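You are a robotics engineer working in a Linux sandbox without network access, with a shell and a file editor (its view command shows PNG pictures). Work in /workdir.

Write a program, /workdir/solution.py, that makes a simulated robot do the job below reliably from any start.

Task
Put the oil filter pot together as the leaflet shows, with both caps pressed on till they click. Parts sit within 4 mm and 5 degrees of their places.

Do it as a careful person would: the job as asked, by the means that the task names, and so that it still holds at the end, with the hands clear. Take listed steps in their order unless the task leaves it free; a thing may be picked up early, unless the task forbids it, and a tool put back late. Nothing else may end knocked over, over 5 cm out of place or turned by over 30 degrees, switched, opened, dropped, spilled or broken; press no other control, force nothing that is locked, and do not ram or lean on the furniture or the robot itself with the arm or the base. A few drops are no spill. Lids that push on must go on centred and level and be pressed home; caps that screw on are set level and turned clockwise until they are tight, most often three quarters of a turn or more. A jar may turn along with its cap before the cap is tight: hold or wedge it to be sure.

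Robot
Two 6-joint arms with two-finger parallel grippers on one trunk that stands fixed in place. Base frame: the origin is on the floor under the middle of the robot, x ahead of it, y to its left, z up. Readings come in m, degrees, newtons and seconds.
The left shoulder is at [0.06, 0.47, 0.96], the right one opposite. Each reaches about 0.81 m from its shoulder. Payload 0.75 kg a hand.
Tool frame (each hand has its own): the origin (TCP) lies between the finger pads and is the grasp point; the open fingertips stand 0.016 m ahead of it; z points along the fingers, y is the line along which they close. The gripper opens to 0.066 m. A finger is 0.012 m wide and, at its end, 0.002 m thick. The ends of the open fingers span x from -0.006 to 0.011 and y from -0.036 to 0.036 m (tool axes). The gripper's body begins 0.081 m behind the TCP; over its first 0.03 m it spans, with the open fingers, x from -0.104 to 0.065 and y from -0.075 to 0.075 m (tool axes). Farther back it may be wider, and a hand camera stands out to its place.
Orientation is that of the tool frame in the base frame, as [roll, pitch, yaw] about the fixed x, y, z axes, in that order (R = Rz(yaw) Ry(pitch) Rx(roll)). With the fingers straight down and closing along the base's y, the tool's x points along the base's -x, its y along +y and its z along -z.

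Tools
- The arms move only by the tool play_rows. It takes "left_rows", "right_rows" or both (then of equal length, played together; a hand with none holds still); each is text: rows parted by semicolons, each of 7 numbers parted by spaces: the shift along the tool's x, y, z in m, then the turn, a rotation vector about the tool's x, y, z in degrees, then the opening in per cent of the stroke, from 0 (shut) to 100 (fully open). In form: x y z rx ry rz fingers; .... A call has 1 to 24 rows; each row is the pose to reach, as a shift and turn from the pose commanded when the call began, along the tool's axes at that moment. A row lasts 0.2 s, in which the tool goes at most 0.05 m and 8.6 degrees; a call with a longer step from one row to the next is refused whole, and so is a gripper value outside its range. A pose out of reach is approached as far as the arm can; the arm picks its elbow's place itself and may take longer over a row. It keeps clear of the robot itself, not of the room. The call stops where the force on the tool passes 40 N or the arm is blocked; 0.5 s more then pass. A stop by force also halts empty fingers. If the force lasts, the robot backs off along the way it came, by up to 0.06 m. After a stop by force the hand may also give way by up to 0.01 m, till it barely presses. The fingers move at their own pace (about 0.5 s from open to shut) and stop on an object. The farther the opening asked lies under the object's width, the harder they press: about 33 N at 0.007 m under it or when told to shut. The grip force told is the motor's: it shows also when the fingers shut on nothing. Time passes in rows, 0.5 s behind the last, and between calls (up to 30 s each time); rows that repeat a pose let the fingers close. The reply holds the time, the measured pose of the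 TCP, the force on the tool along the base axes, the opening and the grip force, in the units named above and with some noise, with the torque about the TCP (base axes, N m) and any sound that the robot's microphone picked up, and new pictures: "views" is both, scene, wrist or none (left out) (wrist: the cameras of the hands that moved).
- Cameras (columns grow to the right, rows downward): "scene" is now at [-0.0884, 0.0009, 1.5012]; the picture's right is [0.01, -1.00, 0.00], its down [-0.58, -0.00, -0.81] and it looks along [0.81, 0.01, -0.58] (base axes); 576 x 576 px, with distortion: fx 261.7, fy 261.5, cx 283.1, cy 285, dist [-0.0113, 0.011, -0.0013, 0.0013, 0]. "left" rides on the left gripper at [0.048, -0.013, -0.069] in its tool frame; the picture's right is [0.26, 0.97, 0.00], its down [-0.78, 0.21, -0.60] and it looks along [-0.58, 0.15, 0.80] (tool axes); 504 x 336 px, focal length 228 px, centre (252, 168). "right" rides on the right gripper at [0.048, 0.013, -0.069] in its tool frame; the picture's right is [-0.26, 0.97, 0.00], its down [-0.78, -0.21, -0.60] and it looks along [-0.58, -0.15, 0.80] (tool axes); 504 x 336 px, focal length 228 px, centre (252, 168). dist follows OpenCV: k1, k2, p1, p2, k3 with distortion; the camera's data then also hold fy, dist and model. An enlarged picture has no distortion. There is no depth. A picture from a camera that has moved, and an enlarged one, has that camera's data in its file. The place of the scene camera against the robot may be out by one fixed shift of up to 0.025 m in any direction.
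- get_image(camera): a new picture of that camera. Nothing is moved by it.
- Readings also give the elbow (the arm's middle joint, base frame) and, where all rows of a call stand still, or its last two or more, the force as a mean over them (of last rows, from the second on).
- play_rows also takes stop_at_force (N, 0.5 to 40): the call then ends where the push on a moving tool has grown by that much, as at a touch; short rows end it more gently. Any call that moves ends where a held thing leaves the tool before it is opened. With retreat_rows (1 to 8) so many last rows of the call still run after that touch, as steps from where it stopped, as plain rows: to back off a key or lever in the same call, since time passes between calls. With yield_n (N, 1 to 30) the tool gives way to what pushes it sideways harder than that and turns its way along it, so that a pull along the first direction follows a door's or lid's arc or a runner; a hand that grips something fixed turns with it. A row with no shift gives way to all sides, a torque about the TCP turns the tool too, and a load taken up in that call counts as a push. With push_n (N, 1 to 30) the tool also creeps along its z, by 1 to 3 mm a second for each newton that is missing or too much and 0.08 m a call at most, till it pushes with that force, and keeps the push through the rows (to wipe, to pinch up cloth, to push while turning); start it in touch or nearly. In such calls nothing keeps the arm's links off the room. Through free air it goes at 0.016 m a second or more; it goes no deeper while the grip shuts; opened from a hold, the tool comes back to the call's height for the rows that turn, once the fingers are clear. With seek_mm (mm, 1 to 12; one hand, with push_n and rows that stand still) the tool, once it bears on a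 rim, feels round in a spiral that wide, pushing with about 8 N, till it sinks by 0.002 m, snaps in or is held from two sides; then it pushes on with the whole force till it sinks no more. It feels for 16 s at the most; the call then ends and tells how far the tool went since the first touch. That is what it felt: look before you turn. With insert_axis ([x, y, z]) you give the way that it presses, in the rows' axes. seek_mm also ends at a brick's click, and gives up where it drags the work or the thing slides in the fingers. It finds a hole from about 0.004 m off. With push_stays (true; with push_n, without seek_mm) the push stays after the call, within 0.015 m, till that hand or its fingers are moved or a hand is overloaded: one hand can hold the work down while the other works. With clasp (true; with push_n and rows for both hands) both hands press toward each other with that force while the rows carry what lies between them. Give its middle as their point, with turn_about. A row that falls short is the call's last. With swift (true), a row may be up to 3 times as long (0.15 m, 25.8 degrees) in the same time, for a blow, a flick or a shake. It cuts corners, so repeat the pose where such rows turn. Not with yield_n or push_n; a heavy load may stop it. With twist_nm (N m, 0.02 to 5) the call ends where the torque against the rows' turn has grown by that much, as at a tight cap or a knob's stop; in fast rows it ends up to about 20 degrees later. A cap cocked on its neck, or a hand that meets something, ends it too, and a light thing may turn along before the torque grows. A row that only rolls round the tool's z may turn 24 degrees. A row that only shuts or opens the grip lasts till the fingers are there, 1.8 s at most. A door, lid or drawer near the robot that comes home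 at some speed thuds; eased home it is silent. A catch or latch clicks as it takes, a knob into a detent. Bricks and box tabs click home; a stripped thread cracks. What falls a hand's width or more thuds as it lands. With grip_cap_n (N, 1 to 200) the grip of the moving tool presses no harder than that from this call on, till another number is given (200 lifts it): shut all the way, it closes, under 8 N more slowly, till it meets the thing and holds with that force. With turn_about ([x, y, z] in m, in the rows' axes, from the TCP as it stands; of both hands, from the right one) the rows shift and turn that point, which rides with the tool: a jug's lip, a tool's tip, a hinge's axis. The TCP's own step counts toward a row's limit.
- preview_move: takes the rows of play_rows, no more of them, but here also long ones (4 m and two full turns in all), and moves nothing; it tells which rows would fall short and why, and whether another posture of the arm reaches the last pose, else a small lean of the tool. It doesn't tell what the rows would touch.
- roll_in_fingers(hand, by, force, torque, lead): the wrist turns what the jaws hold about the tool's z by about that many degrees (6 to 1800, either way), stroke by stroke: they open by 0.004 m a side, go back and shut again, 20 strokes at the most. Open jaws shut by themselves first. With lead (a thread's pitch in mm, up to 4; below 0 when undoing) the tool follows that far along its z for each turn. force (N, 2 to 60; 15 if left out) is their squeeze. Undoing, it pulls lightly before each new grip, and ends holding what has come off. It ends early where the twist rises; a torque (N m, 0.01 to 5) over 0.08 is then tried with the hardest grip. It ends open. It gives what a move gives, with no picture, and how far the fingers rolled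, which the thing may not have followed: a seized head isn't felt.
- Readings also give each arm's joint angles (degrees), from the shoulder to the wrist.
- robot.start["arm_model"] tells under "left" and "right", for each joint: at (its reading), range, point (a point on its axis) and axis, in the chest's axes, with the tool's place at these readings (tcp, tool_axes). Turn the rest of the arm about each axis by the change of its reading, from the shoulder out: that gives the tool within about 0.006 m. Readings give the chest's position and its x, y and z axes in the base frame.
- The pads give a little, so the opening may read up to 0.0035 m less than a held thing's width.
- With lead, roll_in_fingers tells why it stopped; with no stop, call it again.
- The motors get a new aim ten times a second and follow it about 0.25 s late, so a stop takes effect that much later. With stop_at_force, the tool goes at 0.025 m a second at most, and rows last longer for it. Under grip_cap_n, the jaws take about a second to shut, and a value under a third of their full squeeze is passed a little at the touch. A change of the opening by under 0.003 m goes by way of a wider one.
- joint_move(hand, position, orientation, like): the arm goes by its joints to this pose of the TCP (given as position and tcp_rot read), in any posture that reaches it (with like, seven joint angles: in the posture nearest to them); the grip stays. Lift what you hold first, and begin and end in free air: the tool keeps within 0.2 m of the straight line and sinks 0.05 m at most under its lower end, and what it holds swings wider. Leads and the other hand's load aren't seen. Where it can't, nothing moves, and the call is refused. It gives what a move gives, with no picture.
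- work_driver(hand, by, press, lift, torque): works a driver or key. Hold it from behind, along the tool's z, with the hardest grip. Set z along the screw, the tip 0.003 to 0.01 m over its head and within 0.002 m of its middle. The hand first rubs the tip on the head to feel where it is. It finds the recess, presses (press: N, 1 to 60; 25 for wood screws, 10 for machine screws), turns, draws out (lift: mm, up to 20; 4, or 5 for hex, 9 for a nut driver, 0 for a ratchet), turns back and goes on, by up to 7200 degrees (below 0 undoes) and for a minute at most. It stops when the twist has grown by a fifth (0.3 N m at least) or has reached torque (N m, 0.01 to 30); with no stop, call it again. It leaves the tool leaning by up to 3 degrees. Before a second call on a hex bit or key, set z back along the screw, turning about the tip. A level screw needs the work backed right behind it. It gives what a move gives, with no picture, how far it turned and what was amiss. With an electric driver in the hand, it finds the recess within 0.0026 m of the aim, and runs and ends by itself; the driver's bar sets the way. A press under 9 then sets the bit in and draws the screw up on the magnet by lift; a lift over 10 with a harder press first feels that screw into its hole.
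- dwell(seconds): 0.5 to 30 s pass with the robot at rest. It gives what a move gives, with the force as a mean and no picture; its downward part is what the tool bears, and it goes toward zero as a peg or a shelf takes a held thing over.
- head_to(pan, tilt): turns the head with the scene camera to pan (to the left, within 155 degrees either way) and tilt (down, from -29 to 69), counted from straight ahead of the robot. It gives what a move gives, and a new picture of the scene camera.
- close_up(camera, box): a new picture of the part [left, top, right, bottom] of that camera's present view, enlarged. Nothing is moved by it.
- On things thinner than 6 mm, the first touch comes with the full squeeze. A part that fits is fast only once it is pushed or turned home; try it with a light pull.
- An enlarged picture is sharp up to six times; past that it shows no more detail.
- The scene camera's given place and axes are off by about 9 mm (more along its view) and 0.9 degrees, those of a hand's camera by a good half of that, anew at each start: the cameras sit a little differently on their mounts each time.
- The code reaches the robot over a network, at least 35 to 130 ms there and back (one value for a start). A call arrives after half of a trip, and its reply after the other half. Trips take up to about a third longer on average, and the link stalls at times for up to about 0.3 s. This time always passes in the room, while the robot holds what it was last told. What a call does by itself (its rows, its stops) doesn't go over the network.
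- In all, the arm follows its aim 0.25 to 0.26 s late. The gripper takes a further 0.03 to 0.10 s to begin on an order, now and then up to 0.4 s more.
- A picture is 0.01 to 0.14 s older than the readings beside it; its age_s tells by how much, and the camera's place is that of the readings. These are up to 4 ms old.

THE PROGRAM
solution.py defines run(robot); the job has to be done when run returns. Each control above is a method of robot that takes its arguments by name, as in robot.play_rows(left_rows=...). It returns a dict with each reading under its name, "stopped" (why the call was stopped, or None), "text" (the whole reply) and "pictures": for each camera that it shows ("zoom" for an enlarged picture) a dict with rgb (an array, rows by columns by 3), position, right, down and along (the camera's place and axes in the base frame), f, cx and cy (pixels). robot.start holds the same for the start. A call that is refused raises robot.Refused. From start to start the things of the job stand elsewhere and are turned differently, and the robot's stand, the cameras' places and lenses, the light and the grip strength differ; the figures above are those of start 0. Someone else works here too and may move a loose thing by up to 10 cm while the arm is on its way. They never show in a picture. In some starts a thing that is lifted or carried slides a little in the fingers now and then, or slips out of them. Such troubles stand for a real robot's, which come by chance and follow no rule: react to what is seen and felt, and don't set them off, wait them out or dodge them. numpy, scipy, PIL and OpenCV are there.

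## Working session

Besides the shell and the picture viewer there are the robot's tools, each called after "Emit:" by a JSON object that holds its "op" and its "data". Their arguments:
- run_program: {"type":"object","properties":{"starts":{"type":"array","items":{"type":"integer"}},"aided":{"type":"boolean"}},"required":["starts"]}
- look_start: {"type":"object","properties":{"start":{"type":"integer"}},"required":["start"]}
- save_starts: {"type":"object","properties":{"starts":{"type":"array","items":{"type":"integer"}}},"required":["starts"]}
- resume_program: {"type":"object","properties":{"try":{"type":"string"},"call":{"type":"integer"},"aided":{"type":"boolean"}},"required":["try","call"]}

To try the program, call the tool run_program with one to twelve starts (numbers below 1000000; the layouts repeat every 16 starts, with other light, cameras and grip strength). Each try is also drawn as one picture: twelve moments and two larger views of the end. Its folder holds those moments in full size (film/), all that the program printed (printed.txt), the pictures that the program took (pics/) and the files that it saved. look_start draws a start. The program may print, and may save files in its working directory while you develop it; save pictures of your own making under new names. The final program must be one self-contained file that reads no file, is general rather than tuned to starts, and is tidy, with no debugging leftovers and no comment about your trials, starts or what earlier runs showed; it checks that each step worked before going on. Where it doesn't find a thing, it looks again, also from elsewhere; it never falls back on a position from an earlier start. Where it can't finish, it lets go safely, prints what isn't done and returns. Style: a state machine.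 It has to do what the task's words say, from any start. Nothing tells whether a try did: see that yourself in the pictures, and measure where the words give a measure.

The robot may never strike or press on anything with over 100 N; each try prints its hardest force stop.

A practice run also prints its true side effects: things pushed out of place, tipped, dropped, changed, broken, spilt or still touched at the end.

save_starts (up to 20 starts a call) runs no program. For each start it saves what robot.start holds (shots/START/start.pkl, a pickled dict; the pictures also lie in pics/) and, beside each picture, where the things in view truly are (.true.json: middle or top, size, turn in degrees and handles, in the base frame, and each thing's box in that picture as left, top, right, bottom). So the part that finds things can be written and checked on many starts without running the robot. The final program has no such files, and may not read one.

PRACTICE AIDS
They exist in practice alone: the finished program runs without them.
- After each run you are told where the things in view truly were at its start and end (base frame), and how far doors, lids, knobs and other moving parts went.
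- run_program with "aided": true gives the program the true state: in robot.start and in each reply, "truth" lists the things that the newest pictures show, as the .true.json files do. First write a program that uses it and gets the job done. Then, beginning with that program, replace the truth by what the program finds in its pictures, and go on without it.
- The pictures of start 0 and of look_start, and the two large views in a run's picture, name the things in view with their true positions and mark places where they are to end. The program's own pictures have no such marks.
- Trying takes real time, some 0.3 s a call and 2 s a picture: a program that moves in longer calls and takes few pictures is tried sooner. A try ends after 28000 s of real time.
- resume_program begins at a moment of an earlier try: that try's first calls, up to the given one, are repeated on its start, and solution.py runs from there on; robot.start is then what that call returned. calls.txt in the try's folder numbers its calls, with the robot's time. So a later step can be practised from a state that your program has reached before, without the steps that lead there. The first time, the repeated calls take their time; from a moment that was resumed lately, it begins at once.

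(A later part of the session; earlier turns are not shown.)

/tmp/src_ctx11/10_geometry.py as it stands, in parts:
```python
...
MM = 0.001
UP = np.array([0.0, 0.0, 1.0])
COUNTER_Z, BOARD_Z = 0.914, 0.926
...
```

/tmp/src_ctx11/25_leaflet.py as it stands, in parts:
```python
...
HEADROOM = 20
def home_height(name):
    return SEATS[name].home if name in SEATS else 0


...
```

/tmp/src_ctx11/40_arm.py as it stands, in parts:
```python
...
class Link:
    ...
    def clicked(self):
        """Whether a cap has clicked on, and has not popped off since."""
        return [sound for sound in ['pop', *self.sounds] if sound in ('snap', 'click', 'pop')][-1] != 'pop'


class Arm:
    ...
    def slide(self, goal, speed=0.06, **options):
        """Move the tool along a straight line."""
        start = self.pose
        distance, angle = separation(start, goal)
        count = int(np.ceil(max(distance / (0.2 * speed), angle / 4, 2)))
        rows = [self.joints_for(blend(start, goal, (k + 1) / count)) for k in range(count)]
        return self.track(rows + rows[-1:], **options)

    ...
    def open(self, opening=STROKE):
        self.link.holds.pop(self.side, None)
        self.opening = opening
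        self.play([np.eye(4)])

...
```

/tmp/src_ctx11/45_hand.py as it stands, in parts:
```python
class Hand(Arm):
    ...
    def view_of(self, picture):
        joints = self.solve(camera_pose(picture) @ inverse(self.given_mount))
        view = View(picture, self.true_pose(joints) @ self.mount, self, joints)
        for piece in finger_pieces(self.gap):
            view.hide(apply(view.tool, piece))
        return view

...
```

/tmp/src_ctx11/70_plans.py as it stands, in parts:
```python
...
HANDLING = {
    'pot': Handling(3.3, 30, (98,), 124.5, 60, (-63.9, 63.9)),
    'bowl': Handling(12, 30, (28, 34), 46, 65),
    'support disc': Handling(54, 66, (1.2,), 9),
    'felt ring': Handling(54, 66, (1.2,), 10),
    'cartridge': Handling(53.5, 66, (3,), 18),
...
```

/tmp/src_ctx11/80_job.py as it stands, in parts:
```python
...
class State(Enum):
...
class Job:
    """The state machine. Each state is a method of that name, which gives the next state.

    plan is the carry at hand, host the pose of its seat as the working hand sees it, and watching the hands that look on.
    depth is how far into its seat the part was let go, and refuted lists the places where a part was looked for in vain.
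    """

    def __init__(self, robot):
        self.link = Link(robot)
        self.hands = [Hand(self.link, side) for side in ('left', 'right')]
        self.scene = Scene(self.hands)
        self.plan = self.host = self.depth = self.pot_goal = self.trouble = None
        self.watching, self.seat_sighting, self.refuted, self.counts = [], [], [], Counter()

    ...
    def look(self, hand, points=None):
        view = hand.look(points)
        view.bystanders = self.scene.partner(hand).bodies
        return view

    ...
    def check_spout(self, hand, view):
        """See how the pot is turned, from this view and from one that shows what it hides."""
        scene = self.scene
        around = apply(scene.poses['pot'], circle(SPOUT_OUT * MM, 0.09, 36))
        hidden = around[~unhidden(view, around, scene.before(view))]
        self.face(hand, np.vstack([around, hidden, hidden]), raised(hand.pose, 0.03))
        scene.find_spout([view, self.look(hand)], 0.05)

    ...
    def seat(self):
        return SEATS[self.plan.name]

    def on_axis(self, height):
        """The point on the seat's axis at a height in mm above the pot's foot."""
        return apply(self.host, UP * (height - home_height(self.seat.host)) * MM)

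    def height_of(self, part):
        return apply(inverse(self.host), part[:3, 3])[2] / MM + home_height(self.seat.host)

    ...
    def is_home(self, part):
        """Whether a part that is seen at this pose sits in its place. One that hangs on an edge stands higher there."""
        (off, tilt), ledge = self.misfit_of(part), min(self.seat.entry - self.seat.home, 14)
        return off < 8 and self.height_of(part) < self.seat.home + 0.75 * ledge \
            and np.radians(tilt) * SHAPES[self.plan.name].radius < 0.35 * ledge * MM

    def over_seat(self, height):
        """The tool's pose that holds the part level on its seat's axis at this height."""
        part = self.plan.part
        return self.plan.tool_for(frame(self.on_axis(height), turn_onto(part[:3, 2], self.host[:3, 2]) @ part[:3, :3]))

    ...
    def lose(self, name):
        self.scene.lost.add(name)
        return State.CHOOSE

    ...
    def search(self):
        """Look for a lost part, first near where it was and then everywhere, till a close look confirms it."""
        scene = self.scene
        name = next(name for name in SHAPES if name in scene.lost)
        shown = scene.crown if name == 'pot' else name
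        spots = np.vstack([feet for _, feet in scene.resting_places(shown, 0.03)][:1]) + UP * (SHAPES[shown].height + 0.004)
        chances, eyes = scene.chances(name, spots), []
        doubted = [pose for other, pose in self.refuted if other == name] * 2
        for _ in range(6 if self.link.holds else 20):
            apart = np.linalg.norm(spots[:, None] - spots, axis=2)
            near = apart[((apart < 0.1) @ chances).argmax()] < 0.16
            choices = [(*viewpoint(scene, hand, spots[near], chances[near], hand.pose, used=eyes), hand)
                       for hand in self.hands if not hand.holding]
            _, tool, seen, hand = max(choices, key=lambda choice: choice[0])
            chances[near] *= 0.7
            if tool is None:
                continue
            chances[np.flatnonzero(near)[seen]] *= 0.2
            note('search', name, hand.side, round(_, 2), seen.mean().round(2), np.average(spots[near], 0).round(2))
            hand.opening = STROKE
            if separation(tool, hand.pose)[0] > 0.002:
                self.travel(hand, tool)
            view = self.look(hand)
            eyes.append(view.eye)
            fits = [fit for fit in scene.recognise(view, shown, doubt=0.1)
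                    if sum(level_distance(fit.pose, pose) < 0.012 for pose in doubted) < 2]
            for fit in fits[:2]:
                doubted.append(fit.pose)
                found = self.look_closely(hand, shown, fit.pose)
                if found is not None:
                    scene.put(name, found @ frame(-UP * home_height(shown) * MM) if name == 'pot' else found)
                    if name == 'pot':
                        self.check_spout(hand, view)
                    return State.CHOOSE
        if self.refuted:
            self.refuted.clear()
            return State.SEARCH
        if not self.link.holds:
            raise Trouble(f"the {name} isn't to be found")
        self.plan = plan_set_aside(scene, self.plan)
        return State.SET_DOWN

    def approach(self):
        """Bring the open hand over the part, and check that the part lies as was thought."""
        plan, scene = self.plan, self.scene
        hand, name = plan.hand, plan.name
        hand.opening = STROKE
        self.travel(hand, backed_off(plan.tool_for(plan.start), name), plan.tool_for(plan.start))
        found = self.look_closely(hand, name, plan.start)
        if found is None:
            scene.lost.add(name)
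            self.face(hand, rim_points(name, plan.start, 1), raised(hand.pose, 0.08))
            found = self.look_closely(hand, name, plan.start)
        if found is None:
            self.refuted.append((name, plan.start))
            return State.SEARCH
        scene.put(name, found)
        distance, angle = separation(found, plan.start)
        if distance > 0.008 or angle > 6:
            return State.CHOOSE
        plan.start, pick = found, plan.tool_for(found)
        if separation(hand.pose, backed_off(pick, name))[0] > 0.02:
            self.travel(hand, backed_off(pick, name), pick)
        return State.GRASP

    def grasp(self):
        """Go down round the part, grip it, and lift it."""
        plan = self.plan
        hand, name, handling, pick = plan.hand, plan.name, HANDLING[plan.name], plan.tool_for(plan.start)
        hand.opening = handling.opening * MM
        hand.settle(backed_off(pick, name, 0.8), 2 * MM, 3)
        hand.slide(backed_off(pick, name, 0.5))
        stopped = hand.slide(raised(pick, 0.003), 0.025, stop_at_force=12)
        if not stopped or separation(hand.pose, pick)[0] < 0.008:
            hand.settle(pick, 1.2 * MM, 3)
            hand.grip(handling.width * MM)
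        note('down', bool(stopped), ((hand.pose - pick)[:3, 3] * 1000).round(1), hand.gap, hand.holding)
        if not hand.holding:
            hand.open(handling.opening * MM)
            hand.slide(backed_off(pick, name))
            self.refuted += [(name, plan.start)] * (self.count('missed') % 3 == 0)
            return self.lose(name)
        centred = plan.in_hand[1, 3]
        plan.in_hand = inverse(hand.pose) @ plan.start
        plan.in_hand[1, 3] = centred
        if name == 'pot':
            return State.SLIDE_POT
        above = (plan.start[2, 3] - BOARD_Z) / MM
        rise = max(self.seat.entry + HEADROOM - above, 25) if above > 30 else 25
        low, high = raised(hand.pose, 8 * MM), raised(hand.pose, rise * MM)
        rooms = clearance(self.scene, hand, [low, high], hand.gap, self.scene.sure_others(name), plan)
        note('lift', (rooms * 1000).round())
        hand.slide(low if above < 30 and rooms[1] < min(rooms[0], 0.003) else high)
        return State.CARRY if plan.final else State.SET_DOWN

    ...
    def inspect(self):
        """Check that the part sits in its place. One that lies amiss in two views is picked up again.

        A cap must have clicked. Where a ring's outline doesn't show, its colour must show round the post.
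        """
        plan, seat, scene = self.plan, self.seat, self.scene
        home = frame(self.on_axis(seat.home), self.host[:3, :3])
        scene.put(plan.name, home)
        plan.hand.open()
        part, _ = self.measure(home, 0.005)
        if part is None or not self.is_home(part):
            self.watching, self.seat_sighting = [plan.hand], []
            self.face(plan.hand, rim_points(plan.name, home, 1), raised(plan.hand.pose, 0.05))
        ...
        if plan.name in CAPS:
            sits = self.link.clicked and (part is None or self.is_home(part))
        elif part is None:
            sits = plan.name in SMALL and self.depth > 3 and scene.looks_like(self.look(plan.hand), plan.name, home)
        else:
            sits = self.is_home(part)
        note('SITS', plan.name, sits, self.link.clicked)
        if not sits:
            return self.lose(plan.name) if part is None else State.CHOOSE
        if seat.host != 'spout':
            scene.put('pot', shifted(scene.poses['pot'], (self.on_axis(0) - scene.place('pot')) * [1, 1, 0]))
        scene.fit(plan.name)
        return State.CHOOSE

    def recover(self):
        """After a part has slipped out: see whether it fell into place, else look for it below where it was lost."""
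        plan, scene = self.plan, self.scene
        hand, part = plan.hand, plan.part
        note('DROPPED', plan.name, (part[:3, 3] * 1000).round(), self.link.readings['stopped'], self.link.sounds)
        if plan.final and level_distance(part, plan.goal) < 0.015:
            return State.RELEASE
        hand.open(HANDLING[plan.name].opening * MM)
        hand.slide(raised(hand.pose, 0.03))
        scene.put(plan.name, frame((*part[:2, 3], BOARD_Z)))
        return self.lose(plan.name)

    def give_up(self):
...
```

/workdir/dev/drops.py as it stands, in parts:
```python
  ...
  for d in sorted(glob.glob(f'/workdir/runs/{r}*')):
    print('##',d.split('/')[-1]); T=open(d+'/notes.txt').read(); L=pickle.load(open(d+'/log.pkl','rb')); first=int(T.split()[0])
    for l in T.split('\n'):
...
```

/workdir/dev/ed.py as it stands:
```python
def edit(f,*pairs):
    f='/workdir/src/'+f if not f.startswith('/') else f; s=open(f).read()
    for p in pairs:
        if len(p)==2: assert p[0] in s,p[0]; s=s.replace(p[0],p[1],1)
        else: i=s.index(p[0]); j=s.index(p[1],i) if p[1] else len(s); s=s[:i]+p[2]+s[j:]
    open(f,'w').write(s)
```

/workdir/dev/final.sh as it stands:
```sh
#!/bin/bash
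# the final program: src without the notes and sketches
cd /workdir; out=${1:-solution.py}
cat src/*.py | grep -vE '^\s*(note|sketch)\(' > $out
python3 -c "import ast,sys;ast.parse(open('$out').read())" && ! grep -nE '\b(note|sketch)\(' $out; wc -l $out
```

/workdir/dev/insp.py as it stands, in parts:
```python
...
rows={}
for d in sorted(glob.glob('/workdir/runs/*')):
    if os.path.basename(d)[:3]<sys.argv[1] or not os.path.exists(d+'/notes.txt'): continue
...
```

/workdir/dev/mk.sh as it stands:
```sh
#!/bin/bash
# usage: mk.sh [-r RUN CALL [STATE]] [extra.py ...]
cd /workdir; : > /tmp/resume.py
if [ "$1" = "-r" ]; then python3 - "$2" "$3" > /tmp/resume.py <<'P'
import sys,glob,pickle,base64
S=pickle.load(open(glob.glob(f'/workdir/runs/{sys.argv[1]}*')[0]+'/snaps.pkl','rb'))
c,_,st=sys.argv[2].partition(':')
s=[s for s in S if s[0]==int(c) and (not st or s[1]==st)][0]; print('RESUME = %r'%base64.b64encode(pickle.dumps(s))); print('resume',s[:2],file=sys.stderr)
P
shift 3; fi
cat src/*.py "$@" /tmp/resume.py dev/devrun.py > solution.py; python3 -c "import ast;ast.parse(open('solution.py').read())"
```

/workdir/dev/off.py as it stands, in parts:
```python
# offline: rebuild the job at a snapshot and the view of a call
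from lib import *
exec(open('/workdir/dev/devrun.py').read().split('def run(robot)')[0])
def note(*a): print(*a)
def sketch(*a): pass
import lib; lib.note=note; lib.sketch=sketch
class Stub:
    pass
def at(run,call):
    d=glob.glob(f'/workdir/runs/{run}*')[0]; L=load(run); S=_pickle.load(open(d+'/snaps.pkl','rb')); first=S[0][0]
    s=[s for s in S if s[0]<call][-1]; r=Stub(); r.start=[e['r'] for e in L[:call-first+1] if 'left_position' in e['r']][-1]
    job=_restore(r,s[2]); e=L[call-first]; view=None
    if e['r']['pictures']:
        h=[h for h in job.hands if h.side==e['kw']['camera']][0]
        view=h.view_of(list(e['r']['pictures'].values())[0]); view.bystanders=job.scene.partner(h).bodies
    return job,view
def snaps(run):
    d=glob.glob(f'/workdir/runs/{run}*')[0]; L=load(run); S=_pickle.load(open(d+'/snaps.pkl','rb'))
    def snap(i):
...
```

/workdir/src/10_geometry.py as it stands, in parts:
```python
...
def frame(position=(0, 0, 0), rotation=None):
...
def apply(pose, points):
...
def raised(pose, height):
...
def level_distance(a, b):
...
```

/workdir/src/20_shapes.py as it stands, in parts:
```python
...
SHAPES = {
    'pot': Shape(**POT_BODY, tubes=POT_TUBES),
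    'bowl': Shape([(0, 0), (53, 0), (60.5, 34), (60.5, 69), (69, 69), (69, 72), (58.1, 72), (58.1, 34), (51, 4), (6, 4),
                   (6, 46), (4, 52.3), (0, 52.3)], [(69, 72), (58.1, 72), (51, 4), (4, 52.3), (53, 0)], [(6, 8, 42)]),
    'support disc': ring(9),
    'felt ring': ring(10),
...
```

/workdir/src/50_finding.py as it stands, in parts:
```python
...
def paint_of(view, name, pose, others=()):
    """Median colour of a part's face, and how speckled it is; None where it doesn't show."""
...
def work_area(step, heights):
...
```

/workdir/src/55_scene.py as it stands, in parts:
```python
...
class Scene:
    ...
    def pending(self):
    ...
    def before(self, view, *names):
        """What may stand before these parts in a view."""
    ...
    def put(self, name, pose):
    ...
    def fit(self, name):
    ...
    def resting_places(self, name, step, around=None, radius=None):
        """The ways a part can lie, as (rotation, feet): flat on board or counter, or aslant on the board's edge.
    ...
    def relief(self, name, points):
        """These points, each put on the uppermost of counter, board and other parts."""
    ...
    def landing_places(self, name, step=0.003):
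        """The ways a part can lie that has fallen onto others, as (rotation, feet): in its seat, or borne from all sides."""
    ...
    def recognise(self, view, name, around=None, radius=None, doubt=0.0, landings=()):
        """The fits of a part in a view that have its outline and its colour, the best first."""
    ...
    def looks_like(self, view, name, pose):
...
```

View /tmp/a.png

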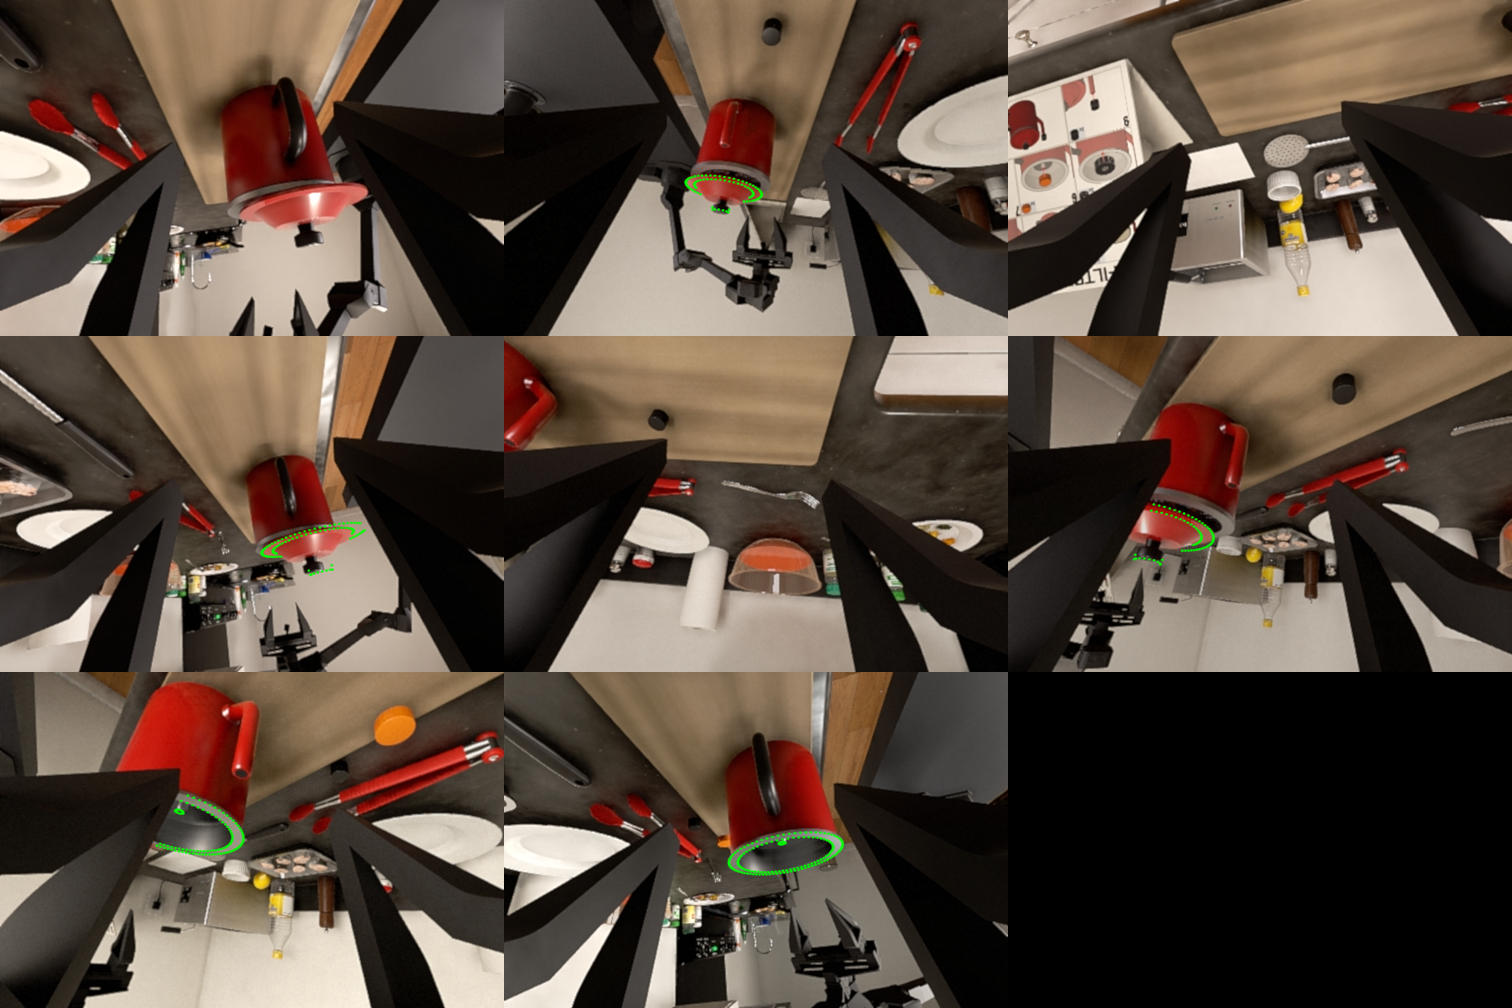

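```bash
cd /workdir/dev; python3 - <<'E'
from ed import edit
edit('80_job.py',
('''    depth is how far into its seat the part was let go, and refuted lists the places where a part was looked for in vain.
''','''    depth is how far into its seat the part was let go, fallen the last part that has got away from a hand, and refuted
    lists the places where a part was looked for in vain.
'''),
('self.plan = self.host = self.depth = self.pot_goal = self.trouble = None','self.plan = self.host = self.depth = self.fallen = self.pot_goal = self.trouble = None'),
('''        return off < 8 and self.height_of(part) < self.seat.home + 0.75 * ledge \\
''','''        return off < 8 and -7 < self.height_of(part) - self.seat.home < 0.75 * ledge \\
'''),
('''        spots = np.vstack([feet for _, feet in scene.resting_places(shown, 0.03)][:1]) + UP * (SHAPES[shown].height + 0.004)
        chances, eyes = scene.chances(name, spots), []
''','''        spots, landings = next(scene.resting_places(shown, 0.03))[1], []
        if name == self.fallen:
            spots, landings = scene.relief(name, work_area(0.03, [0])), list(scene.landing_places(name))
        spots = spots + UP * (SHAPES[shown].height + 0.004)
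        chances, eyes = scene.chances(name, spots), []
'''),
('scene.recognise(view, shown, doubt=0.1)','scene.recognise(view, shown, doubt=0.1, landings=landings)'),
('''                if found is not None:
                    scene.put(name, found @ frame(-UP * home_height(shown) * MM) if name == 'pot' else found)
                    if name == 'pot':
                        self.check_spout(hand, view)
                    return State.CHOOSE
''','''                if found is None:
                    continue
                scene.put(name, found @ frame(-UP * home_height(shown) * MM) if name == 'pot' else found)
                if name == 'pot':
                    self.check_spout(hand, view)
                elif name in RINGS and name == scene.pending[0] and scene.is_threaded(name):
                    scene.fit(name)
                return State.CHOOSE
'''),
('''            return self.lose(plan.name) if part is None else State.CHOOSE
''','''            self.fallen = plan.name
            return self.lose(plan.name) if part is None else State.CHOOSE
'''),
('''        """After a part has slipped out: see whether it fell into place, else look for it below where it was lost."""
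''','''        """After a part has slipped out: unless it was in its seat already, look for it below where it was lost."""
'''),
('''        if plan.final and level_distance(part, plan.goal) < 0.015:
            return State.RELEASE
        hand.open(HANDLING[plan.name].opening * MM)
        hand.slide(raised(hand.pose, 0.03))
        scene.put(plan.name, frame((*part[:2, 3], BOARD_Z)))
        return self.lose(plan.name)
''','''        if plan.final and level_distance(part, plan.goal) < 0.015 and self.height_of(part) < self.seat.entry - 3:
            return State.RELEASE
        hand.open(HANDLING[plan.name].opening * MM)
        hand.slide(raised(hand.pose, 0.03))
        if plan.name != 'pot':
            self.fallen, below = plan.name, scene.relief(plan.name, apply(part, SHAPES[plan.name].skin))
            part = frame((*part[:2, 3], min(below[:, 2].max(), part[2, 3])))
        scene.put(plan.name, frame((*part[:2, 3], max(part[2, 3], BOARD_Z))))
        return self.lose(plan.name)
'''))
E
grep -n "SMALL\|CAPS" ../src/*.py
```

```text
../src/25_leaflet.py:28:SMALL = ('support disc', 'felt ring', 'cartridge', 'clamp cap', 'spout cap')
../src/25_leaflet.py:29:CAPS = ('clamp cap', 'spout cap')
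../src/55_scene.py:181:            for tilt in (15, 20, 26, 33, 41) if name in SMALL else (6, 8, 11):
../src/70_plans.py:298:            + sum(hides(pose, name) for name in SMALL)
../src/80_job.py:269:        for name in SMALL:
../src/80_job.py:477:        depth = self.height_of(plan.goal) if seat.release else seat.home + (-3 if plan.name in CAPS else 1)
../src/80_job.py:490:        return State.PRESS if plan.name in CAPS else State.RELEASE
../src/80_job.py:532:        if plan.name in CAPS:
../src/80_job.py:535:            sits = plan.name in SMALL and self.depth > 3 and scene.looks_like(self.look(plan.hand), plan.name, home)
```

```bash
cd /workdir/dev; python3 - <<'E'
from ed import edit
edit('25_leaflet.py',
("""SMALL = ('support disc', 'felt ring', 'cartridge', 'clamp cap', 'spout cap')
CAPS = ('clamp cap', 'spout cap')
""","""RINGS = ('support disc', 'felt ring', 'cartridge')
CAPS = ('clamp cap', 'spout cap')
SMALL = RINGS + CAPS
"""))
edit('80_job.py',
('''                if found is None:
                    continue
                scene.put(name, found @ frame(-UP * home_height(shown) * MM) if name == 'pot' else found)
''','''        if self.refuted:''','''                if found is not None:
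                    scene.put(name, found @ frame(-UP * home_height(shown) * MM) if name == 'pot' else found)
                    if name == 'pot':
                        self.check_spout(hand, view)
                    return State.CHOOSE
'''),
('        if name == self.fallen:\n','        if name == self.fallen != \'pot\':\n'),
('''        above = (plan.start[2, 3] - BOARD_Z) / MM
        rise = max(self.seat.entry + HEADROOM - above, 25) if above > 30 else 25
        low, high = raised(hand.pose, 8 * MM), raised(hand.pose, rise * MM)
''','''        rise = self.rise_from(plan.start)
        low, high = raised(hand.pose, 8 * MM), raised(hand.pose, rise or 0.025)
'''),
('hand.slide(low if above < 30 and rooms[1]','hand.slide(low if not rise and rooms[1]'),
('''    def over_seat(self, height):
''','''    def rise_from(self, part):
        """How far a part must rise to be well over its seat; nothing if it is down at the board."""
        above = part[2, 3] - BOARD_Z
        return max((self.seat.entry + HEADROOM) * MM - above, 0.025) if above > 0.03 else 0

    def over_seat(self, height):
'''),
('''        A cap must have clicked. Where a ring's outline doesn't show, its colour must show round the post.
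''','''        A cap must have clicked. A ring that wasn't led onto the post, or whose outline doesn't show, must show its colour.
'''),
('''        if plan.name in CAPS:
            sits = self.link.clicked''','''        note('SITS\'''','''        sits = plan.name in SMALL if part is None else self.is_home(part)
        if plan.name in CAPS:
            sits = sits and self.link.clicked
        elif plan.name in RINGS and (part is None or self.depth < 3):
            sits = sits and scene.looks_like(self.look(plan.hand), plan.name, home)
'''),
('''        """After a part has slipped out: unless''','''    def give_up''','''        """After a part has slipped out: see whether a ring fell onto the post, else look below where the part was lost."""
        plan, scene = self.plan, self.scene
        hand, part, self.fallen = plan.hand, plan.part, plan.name
        note('DROPPED', plan.name, (part[:3, 3] * 1000).round(), self.link.readings['stopped'], self.link.sounds[-3:])
        if plan.name in RINGS and plan.final and level_distance(part, plan.goal) < 0.015:
            return State.RELEASE
        hand.open(HANDLING[plan.name].opening * MM)
        hand.slide(raised(hand.pose, self.rise_from(part) or 0.03))
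        below = scene.relief(plan.name, apply(part, SHAPES[plan.name].skin))[:, 2].max()
        scene.put(plan.name, frame((*part[:2, 3], max(min(part[2, 3], below), BOARD_Z))))
        return self.lose(plan.name)

'''))
E
cat > ringcol.py <<'E'
# colours of the rings where they sit in the bowl
from off import *
import re
for d in sorted(glob.glob('/workdir/runs/*')):
    r=os.path.basename(d)
    if r[:3]<'027': continue
    T=open(d+'/notes.txt').read(); L,S,snap=snaps(r)
    for m in re.finditer(r'(\d+) SITS (support disc|felt ring|cartridge) (\w+)',T):
        c=int(m[1]); i=max(k for k,s in enumerate(S) if s[0]<c); job=snap(i); sc=job.scene; e=L[c]
        if not e['r']['pictures']: continue
        h=[h for h in job.hands if h.side==e['kw']['camera']][0]
        job.link.readings=[x['r'] for x in L[:c+1] if 'left_position' in x['r']][-1]
        v=h.view_of(list(e['r']['pictures'].values())[0]); home=frame(job.on_axis(job.seat.home),job.host[:3,:3]); sc.put(m[2],home)
        p=paint_of(v,m[2],home,sc.before(v,m[2]))
        print(r,c,m[2],m[3],h is job.plan.hand,p and (p[0]/sc.wood[h.side]).round(2),p and round(p[1],2),sc.looks_like(v,m[2],home))
E
export OMP_NUM_THREADS=1 OPENBLAS_NUM_THREADS=1; python3 ringcol.py | sort -k3,3 -s
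```

```text
027_start12 105 cartridge True True [0.27 0.32 0.4 ] 0.05 True
027_start23 128 cartridge True True [0.41 0.46 0.59] 0.07 True
027_start8 120 cartridge True True [0.16 0.18 0.23] 0.07 True
028_start16 155 cartridge True True [0.27 0.31 0.4 ] 0.07 True
028_start19 105 cartridge True True [0.25 0.28 0.34] 0.06 True
028_start26 145 cartridge True True [0.3  0.33 0.41] 0.06 True
028_start29 195 cartridge False True [0.41 0.48 0.61] 0.04 True
028_start29 232 cartridge True True [0.38 0.43 0.56] 0.05 True
029_start25 129 cartridge True True [0.35 0.39 0.48] 0.07 True
029_start30 134 cartridge True True [0.25 0.29 0.38] 0.1 True
029_start45 175 cartridge True True [0.29 0.33 0.41] 0.07 True
030_start41 125 cartridge True True [0.37 0.41 0.53] 0.05 True
030_start43 111 cartridge True True [0.34 0.38 0.47] 0.05 True
031_start17 119 cartridge True True [0.15 0.17 0.2 ] 0.1 True
031_start18 106 cartridge True True [0.22 0.26 0.34] 0.05 True
031_start20 118 cartridge True True [0.32 0.36 0.45] 0.05 True
031_start21 124 cartridge True True [0.17 0.18 0.21] 0.06 True
032_start21 139 cartridge True True [0.23 0.24 0.29] 0.07 True
032_start43 143 cartridge True True [0.31 0.34 0.42] 0.05 True
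027_start12 84 felt ring True True [1.08 1.21 1.37] 0.06 True
027_start23 107 felt ring True True [1.11 1.24 1.43] 0.09 True
027_start8 101 felt ring True True [0.81 0.9  1.02] 0.05 True
028_start16 135 felt ring True True [0.9  1.02 1.17] 0.04 True
028_start19 85 felt ring True True [0.97 1.07 1.24] 0.08 True
028_start26 127 felt ring True True [0.85 0.95 1.09] 0.07 True
028_start29 165 felt ring True True [1.24 1.39 1.62] 0.07 True
029_start25 103 felt ring True True [1.07 1.22 1.4 ] 0.07 True
029_start30 116 felt ring True True [1.1  1.24 1.43] 0.06 True
029_start45 157 felt ring True True [1.13 1.28 1.51] 0.08 True
030_start41 103 felt ring True True [1.2  1.35 1.56] 0.06 True
030_start43 92 felt ring True True [0.96 1.08 1.22] 0.08 True
031_start17 100 felt ring True True [0.81 0.92 1.06] 0.05 True
031_start18 86 felt ring True True [1.03 1.16 1.32] 0.08 True
031_start20 87 felt ring True True [1.19 1.35 1.56] 0.08 True
031_start21 105 felt ring True True [0.89 1.   1.17] 0.07 True
032_start21 105 felt ring True True [1.01 1.17 1.47] 0.57 False
032_start43 105 felt ring True True [1.02 1.14 1.28] 0.08 True
027_start12 65 support disc True True [0.24 0.28 0.34] 0.78 True
027_start23 86 support disc True True [0.66 0.76 0.91] 0.74 True
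027_start8 83 support disc True True [0.35 0.41 0.52] 0.83 True
028_start16 114 support disc True True [0.55 0.63 0.79] 0.88 True
028_start19 67 support disc True True [0.6  0.69 0.87] 0.93 True
028_start26 105 support disc True True [0.59 0.68 0.87] 0.85 True
028_start29 147 support disc True True [0.45 0.53 0.67] 0.92 True
029_start25 83 support disc True True [0.73 0.85 1.07] 0.82 True
029_start30 98 support disc True True [0.47 0.55 0.7 ] 0.92 True
029_start45 138 support disc True True [0.39 0.46 0.58] 0.93 True
030_start41 84 support disc True True [0.55 0.62 0.78] 0.88 True
030_start43 72 support disc True True [0.56 0.65 0.81] 0.94 True
031_start17 82 support disc True True [0.51 0.6  0.76] 0.95 True
031_start18 68 support disc True True [0.25 0.28 0.36] 1.09 True
031_start20 67 support disc True True [0.31 0.38 0.46] 0.83 True
031_start21 85 support disc True True [0.54 0.63 0.76] 1.06 True
032_start21 90 support disc True True [0.78 0.91 1.13] 1.01 True
032_start43 73 support disc True True [0.57 0.66 0.8 ] 0.91 True
```

```bash
cd /workdir; grep -n "RECOVER" runs/032_start17/notes.txt runs/032_start18/notes.txt runs/032_start21/notes.txt; cat > /tmp/stop1.py <<'E'
def STOP(job, state): return state is State.CHOOSE and 'bowl' in job.scene.fitted
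E
dev/mk.sh -r 032_start17 54:RECOVER /tmp/stop1.py; sed -n 50,58p runs/032_start17/calls.txt | cut -c1-120
```

```text
runs/032_start17/notes.txt:44:54 == RECOVER 270s cpu 56
runs/032_start18/notes.txt:22:35 == RECOVER 198s cpu 43
runs/032_start21/notes.txt:109:101 == RECOVER 416s cpu 67
runs/032_start21/notes.txt:129:115 == RECOVER 452s cpu 68
runs/032_start21/notes.txt:173:151 == RECOVER 541s cpu 74
runs/032_start21/notes.txt:267:217 == RECOVER 688s cpu 83
50 118.4 s play_rows
51 119.4 s play_rows
52 120.9 s play_rows
53 125.8 s play_rows
54 126.8 s play_rows
55 127.8 s play_rows
56 129.3 s play_rows
57 131.7 s play_rows
58 131.8 s get_image
resume (54, 'RECOVER')
```

Emit:
{"op": "resume_program", "data": {"try": "032_start17", "call": 54}}

```text
start 17: the program ran to its end; ended at 202 s after 28 calls; force stops 0; side effects: none; picture: runs/033_start17/film.png
truly, at the start (base frame, m): oil filter pot middle [0.46, 0.018, 0.988], turned -90.0 degrees; filter bowl middle [0.39, 0.444, 0.962], turned 106.0 degrees; support disc middle [0.36, 0.183, 0.93], turned -38.0 degrees; felt filter ring middle [0.53, 0.341, 0.931], turned -104.0 degrees; charcoal cartridge middle [0.539, 0.431, 0.935], turned -116.0 degrees; mesh strainer middle [0.42, -0.205, 0.941], turned -101.0 degrees; oil pot lid middle [0.44, -0.405, 0.951], turned -92.0 degrees; clamp cap middle [0.533, 0.211, 0.933], turned -34.0 degrees; spout cap middle [0.568, 0.133, 0.923], turned -140.0 degrees; oil pot leaflet middle [0.454, -0.705, 1.047], turned -90.0 degrees; oil pot board middle [0.445, 0.02, 0.92], turned -90.0 degrees; sheet of paper towel middle [0.655, -0.56, 0.914], its own corners [[0.58, -0.42, 0.914], [0.58, -0.7, 0.914], [0.73, -0.7, 0.914], [0.73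, -0.42, 0.915]], 100% lying open
truly, at the end (base frame, m): oil filter pot middle [0.406, 0.041, 0.988], turned -90.0 degrees; filter bowl middle [0.407, 0.042, 1.018], turned 88.0 degrees; support disc middle [0.36, 0.183, 0.93], turned -37.0 degrees; felt filter ring middle [0.53, 0.341, 0.931], turned -105.0 degrees; charcoal cartridge middle [0.539, 0.431, 0.935], turned -116.0 degrees; mesh strainer middle [0.42, -0.205, 0.941], turned -101.0 degrees; oil pot lid middle [0.44, -0.405, 0.951], turned -92.0 degrees; clamp cap middle [0.533, 0.211, 0.933], turned -34.0 degrees; oil pot board middle [0.445, 0.02, 0.92], turned -90.0 degrees; tongs middle [0.65, 0.145, 0.929], turned -86.0 degrees; skimmer middle [0.64, -0.2, 0.923], turned -92.0 degrees; raw fish steak middle [0.777, -0.087, 0.933], turned -65.0 degrees; utensil drawer middle [0.527, 0.282, 0.772], slid to 0.0 (shut 0.0, open 0.38); middle drawer middle [0.527, -0.214, 0.772], slid to 0.0 (shut 0.0, open 0.38)
truly, parts that move: utensil drawer slides from 0 (shut) to 380 (open) mm: 0 at the start, 0 to 0 on the way, 0 at the end; middle drawer slides from 0 (shut) to 380 (open) mm: 0 at the start, 0 to 0 on the way, 0 at the end
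```

```bash
cd /workdir; cut -c1-170 runs/033_start17/notes.txt; dev/mk.sh -r 032_start18 35:RECOVER /tmp/stop1.py
```

```text
54 == RECOVER 0s cpu 1
54 DROPPED bowl [ 390.   63. 1077.] None ['', '']
56 == CHOOSE 3s cpu 1
56 == SEARCH 3s cpu 1
56 search bowl left 0.44 0.75 [0.37 0.07 1.  ]
56 go left 1 2
60 closely left bowl [-0.2 -0.2 -0.4 -0.1  0.2]
60 == CHOOSE 72s cpu 30
60 PLAN bowl left True 3.5 lean 20 [407.  42. 982.]
60 == APPROACH 73s cpu 32
60 go left 1 9
62 closely left bowl [ 0.6 -0.2 -0.6 -0.3 -0.3]
62 == GRASP 82s cpu 32
67 down False [-0.2 -0.1 -3.5] 0.0112 True
67 lift [ 1. 21.]
68 == CARRY 99s cpu 32
68 go left 1 3
69 face right True
69 go right 1 8
70 == ALIGN 108s cpu 33
71    left bowl sup 0.77 0.72 seen 0.29 [-0.7  0.6 -0.  -0.2 -0.2]
71    left pot sup 0.00 0.00 seen 0.00 [0. 0. 0. 0. 0.]
72    right bowl sup 0.69 0.55 seen 0.70 [4.3 5.4 0.2 0.1 0.2]
72    right pot sup 0.66 0.57 seen 0.58 [ 5.1  7.5 -0.4  1.5 -0.8]
72 measured [0, 0, 1] [ 17.4 -24.3  -0.1] 156.1 1.1
75    left bowl sup 0.78 0.75 seen 0.28 [ 0.2 -0.2 -0.3  0.  -0.2]
75    left pot sup 0.00 0.00 seen 0.00 [0. 0. 0. 0. 0.]
76    right bowl sup 0.70 0.61 seen 0.68 [2.3 2.3 1.  0.5 0.6]
76    right pot sup 0.70 0.65 seen 0.47 [ 4.2  6.  -1.   0.3  0.3]
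76 measured [0, 0, 1] [1.2 3.4 0.1] 130.5 0.5
76 == INSERT 122s cpu 35
77 inserted False 59.7 56.5 [2.6, -5.0, 3.0] [-0.1  1.7  0. ] False
77 == RELEASE 134s cpu 35
79 == INSPECT 140s cpu 35
81    left bowl sup 0.75 0.68 seen 0.58 [-0.6 -3.5  0.3 -1.4  0.7]
81    left pot sup 0.00 0.00 seen 0.00 [0. 0. 0. 0. 0.]
82    right bowl sup 0.85 0.79 seen 0.81 [ 2.   1.   1.5 -0.4  1.1]
82    right pot sup 0.59 0.05 seen 0.12 [ 0.6  1.8  1.2 -0.6  0.6]
82 measured [0, 0, 1] [-0.1  2.5  0. ] 56.3 1.2
82 SITS bowl True False
82 == CHOOSE 146s cpu 36
82 END Noneresume (35, 'RECOVER')
```

Emit:
{"op": "resume_program", "data": {"try": "032_start18", "call": 35}}

```text
start 18: the program ran to its end; ended at 212 s after 41 calls; force stops 0; side effects: none; picture: runs/034_start18/film.png
truly, at the start (base frame, m): oil filter pot middle [0.408, 0.077, 0.988], turned -90.0 degrees; filter bowl middle [0.345, 0.488, 0.962], turned 150.0 degrees; support disc middle [0.506, 0.425, 0.927], turned -116.0 degrees; felt filter ring middle [0.44, 0.319, 0.931], turned 169.0 degrees; charcoal cartridge middle [0.345, 0.345, 0.935], turned -90.0 degrees; mesh strainer middle [0.392, -0.138, 0.941], turned -90.0 degrees; oil pot lid middle [0.39, -0.31, 0.951], turned -90.0 degrees; clamp cap middle [0.506, 0.118, 0.928], turned -77.0 degrees; spout cap middle [0.482, 0.254, 0.935], turned 104.0 degrees; oil pot leaflet middle [0.412, -0.664, 1.047], turned -93.0 degrees; oil pot board middle [0.393, 0.08, 0.92], turned -90.0 degrees; sheet of paper towel middle [0.605, -0.51, 0.914], its own corners [[0.53, -0.37, 0.914], [0.53, -0.65, 0.914], [0.68, -0.65, 0.914], [0.68, -0.37, 0.915]], 100% lying open; tongs middle [0.6, 0.195, 0.929], turned -86.0 degrees; deep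 fryer heat dial middle [0.698, -0.615, 1.004], turned to 270.0 degrees (shut 270.0, open 0.0)
truly, at the end (base frame, m): oil filter pot middle [0.408, 0.077, 0.988], turned -90.0 degrees; filter bowl middle [0.407, 0.08, 1.018], turned 75.0 degrees; support disc middle [0.506, 0.425, 0.927], turned -116.0 degrees; felt filter ring middle [0.44, 0.319, 0.931], turned 169.0 degrees; charcoal cartridge middle [0.345, 0.345, 0.935], turned -90.0 degrees; mesh strainer middle [0.392, -0.138, 0.941], turned -90.0 degrees; oil pot lid middle [0.39, -0.31, 0.951], turned -90.0 degrees; spout cap middle [0.482, 0.254, 0.935], turned 104.0 degrees; oil pot board middle [0.393, 0.08, 0.92], turned -90.0 degrees; tongs middle [0.6, 0.195, 0.929], turned -86.0 degrees; skimmer middle [0.59, -0.15, 0.923], turned -92.0 degrees; raw fish steak middle [0.727, -0.037, 0.933], turned -65.0 degrees; middle drawer middle [0.477, -0.164, 0.772], slid to 0.0 (shut 0.0, open 0.38); serving plate middle [0.785, 0.175, 0.926], turned -90.0 degrees; utensil drawer middle [0.477, 0.332, 0.772], slid to 0.0 (shut 0.0, open 0.38); fish tray middle [0.76, -0.1, 0.928], turned -90.0 degrees
truly, parts that move: deep fryer heat dial turns from 270 (shut) to 0 (open) degrees: 270 at the start, 270 to 270 on the way, 270 at the end; utensil drawer slides from 0 (shut) to 380 (open) mm: 0 at the start, 0 to 0 on the way, 0 at the end; middle drawer slides from 0 (shut) to 380 (open) mm: 0 at the start, 0 to 0 on the way, 0 at the end
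```

```bash
cd /workdir; cut -c1-170 runs/034_start18/notes.txt | head -40; cat > /tmp/stop2.py <<'E'
def STOP(job, state): return state is State.CHOOSE and 'lid' in job.scene.fitted
E
dev/mk.sh -r 032_start21 217:RECOVER /tmp/stop2.py
```

```text
35 == RECOVER 0s cpu 1
35 DROPPED bowl [ 439.  245. 1087.] None ['thud', '']
37 == CHOOSE 2s cpu 1
37 == SEARCH 2s cpu 1
37 search bowl left 0.68 0.81 [0.43 0.25 1.  ]
37 go left 1 3
40 closely left bowl [ 0.3 -0.  -0.6 -0.2  0. ]
40 == CHOOSE 64s cpu 36
40 PLAN bowl left True 1.9 lean 15 [410.  80. 982.]
40 == APPROACH 66s cpu 38
40 go left 1 10
42 closely left bowl [ 4.1  1.1  0.4 -0.  -0.1]
42 == GRASP 72s cpu 38
47 down False [-0.   0.6 -1.3] 0.011 True
47 lift [12. 25.]
48 == RECOVER 84s cpu 38
48 DROPPED bowl [437. 328. 965.] None ['', '', '']
50 == CHOOSE 88s cpu 39
50 == SEARCH 88s cpu 39
50 search bowl left 0.69 0.83 [0.43 0.34 1.  ]
50 go left 1 21
53 closely left bowl [ 0.3 -0.  -0.3 -0.   0.1]
53 == CHOOSE 160s cpu 74
53 PLAN bowl left True 1.9 lean 15 [410.  80. 982.]
53 == APPROACH 162s cpu 76
53 go left 1 10
55 closely left bowl [ 2.1 -0.5 -0.9 -0.2  0. ]
55 == GRASP 173s cpu 76
61 down False [-0.4  1.1  0.9] 0.011 True
61 lift [12. 24.]
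62 == CARRY 183s cpu 76
62 go left 3 0
63 face right True
63 go right 1 4
64 == ALIGN 190s cpu 77
65    left bowl sup 0.76 0.67 seen 0.23 [ 0.2 -0.8  0.1 -0.1 -0.1]
65    left pot sup 0.00 0.00 seen 0.00 [0. 0. 0. 0. 0.]
66    right bowl sup 0.78 0.71 seen 0.74 [ 2.5  5.1  0.1 -0.9  0.4]
66    right pot sup 0.85 0.81 seen 0.59 [-4.   2.  -0.2  0.3  0.3]
66 measured [0, 0, 1] [ 19.5 -25.2  -0.2] 155.9 0.3resume (217, 'RECOVER')
```

Emit:
{"op": "resume_program", "data": {"try": "032_start21", "call": 217}}

```text
start 21: the program ran to its end; ended at 431 s after 36 calls; force stops 0; side effects: none; picture: runs/035_start21/film.png
truly, at the start (base frame, m): oil filter pot middle [0.465, 0.029, 0.988], turned -91.0 degrees; filter bowl middle [0.464, 0.45, 0.962], turned 1.0 degrees; support disc middle [0.558, 0.218, 0.929], turned 118.0 degrees; felt filter ring middle [0.535, 0.326, 0.931], turned 168.0 degrees; charcoal cartridge middle [0.38, 0.333, 0.935], turned -22.0 degrees; mesh strainer middle [0.446, -0.186, 0.941], turned -91.0 degrees; oil pot lid middle [0.414, -0.376, 0.951], turned -71.0 degrees; clamp cap middle [0.477, 0.21, 0.933], turned -148.0 degrees; spout cap middle [0.47, 0.272, 0.935], turned -8.0 degrees; oil pot leaflet middle [0.451, -0.717, 1.047], turned -89.0 degrees; oil pot board middle [0.45, 0.032, 0.92], turned -91.0 degrees; sheet of paper towel middle [0.655, -0.56, 0.914], its own corners [[0.58, -0.42, 0.914], [0.58, -0.7, 0.914], [0.73, -0.7, 0.914], [0.73, -0.42, 0.915]], 100% lying open; tongs middle [0.65, 0.145, 0.929], turned -86.0 degrees
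truly, at the end (base frame, m): oil filter pot middle [0.415, 0.077, 0.988], turned -91.0 degrees; filter bowl middle [0.414, 0.08, 1.018], turned 62.0 degrees; mesh strainer middle [0.414, 0.08, 1.055], turned -31.0 degrees; oil pot lid middle [0.414, 0.08, 1.075], turned -41.0 degrees; spout cap middle [0.47, 0.272, 0.935], turned -8.0 degrees; oil pot board middle [0.45, 0.032, 0.92], turned -91.0 degrees; tongs middle [0.65, 0.145, 0.929], turned -86.0 degrees; skimmer middle [0.64, -0.2, 0.923], turned -92.0 degrees; utensil drawer middle [0.527, 0.282, 0.772], slid to 0.0 (shut 0.0, open 0.38)
truly, parts that move: utensil drawer slides from 0 (shut) to 380 (open) mm: 0 at the start, 0 to 0 on the way, 0 at the end; middle drawer slides from 0 (shut) to 380 (open) mm: 0 at the start, 0 to 0 on the way, 0 at the end
```

```bash
cd /workdir; cut -c1-170 runs/035_start21/notes.txt | head -50
```

```text
217 == RECOVER 0s cpu 2
217 DROPPED lid [ 406.   60. 1081.] None ['', '']
219 == CHOOSE 2s cpu 2
219 == SEARCH 2s cpu 2
219 search lid left 0.57 0.46 [0.41 0.07 1.03]
221 closely left lid [-0.1 -0.7 -0.3  0.2 -0.3]
221 == CHOOSE 28s cpu 16
221 PLAN lid left True 2.0 lean 25 [ 419.   83. 1049.]
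221 == APPROACH 28s cpu 16
221 go right 1 16
222 go left 1 12
224 closely left lid [ 0.3 -0.  -0.8  0.  -0.7]
224 == GRASP 35s cpu 17
228 down False [-0.2  0.7  3.2] 0.0286 True
228 lift [ 9. 24.]
229 == CARRY 45s cpu 17
229 go left 1 5
230 face right True
230 go right 1 21
231 == ALIGN 53s cpu 17
232    left lid sup 0.64 0.58 seen 0.48 [-1.   0.5 -0.  -0.4  0. ]
232    left strainer sup 0.00 0.00 seen 0.00 [0. 0. 0. 0. 0.]
233    right lid sup 0.76 0.68 seen 0.95 [ 1.5 -1.2  0.6  0.8  0.2]
233    right strainer sup 0.75 0.69 seen 0.68 [ 1.9  0.2  2.3 -0.1 -0.1]
233 measured [0, 0, 1] [ 19.2 -21.    0.3] 161.2 0.4
236 nudged [-0.1 -0.1  0. ] 134.7
237    left lid sup 0.61 0.51 seen 0.49 [-0.4 -0.2  0.1 -0.2 -0. ]
237    left strainer sup 0.00 0.00 seen 0.00 [0. 0. 0. 0. 0.]
238    right lid sup 0.73 0.63 seen 0.93 [ 1.9 -2.6  0.8  0.7 -0. ]
238    right strainer sup 0.93 0.82 seen 0.16 [ 2.6 -0.9  0.1  0.5 -0. ]
238 measured [0, 0, 1] [ 0.5  1.2 -0. ] 135.3 0.4
239 nudged [-0.   0.3 -0. ] 135.4
240    left lid sup 0.58 0.50 seen 0.49 [ 0.5  0.1 -0.1 -0.  -0. ]
240    left strainer sup 0.00 0.00 seen 0.00 [0. 0. 0. 0. 0.]
241    right lid sup 0.72 0.61 seen 0.93 [ 2.6 -2.2  0.8  0.7  0. ]
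241    right strainer sup 0.91 0.81 seen 0.17 [ 2.3 -2.4  1.   0.6 -0.2]
241 measured [0, 0, 1] [-0.4 -0.1 -0. ] 135.3 0.6
241 == INSERT 74s cpu 21
242 inserted False 124.2 124.4 [6.8, -5.9, 2.5] [-1.6  0.5 -0. ] False
243 nudged [-0.8 -0.1 -0. ] 124.1
244 nudged [ 0.5 -1.5  0. ] 123.6
245 nudged [ 0.6 -1.2  0. ] 123.8
246 nudged [ 1.2  0.7 -0. ] 124.8
247 nudged [-0.9  0.5 -0. ] 125.2
248 nudged [-0.4  0.1 -0. ] 124.2
248 == RELEASE 94s cpu 21
250 == INSPECT 97s cpu 21
252    left lid sup 0.69 0.65 seen 0.63 [ 0.5 -0.7  0.2  0.3  0.4]
252    left strainer sup 0.00 0.00 seen 0.00 [0. 0. 0. 0. 0.]
253    right lid sup 0.71 0.61 seen 1.00 [ 2.5 -3.2  0.6  0.7  0. ]
```

```bash
cd /workdir; dev/mk.sh; dev/final.sh /tmp/final.py; python3 dev/lint.py /tmp/final.py
```

```text
2409 /tmp/final.py
unused arg distance points
long 1272 126 near, levels = np.linalg.norm((points - middle)[:, :2], axis
long 1290 126 below = windows[tuple(np.rint(points[:, :2] / step).astype(i
```

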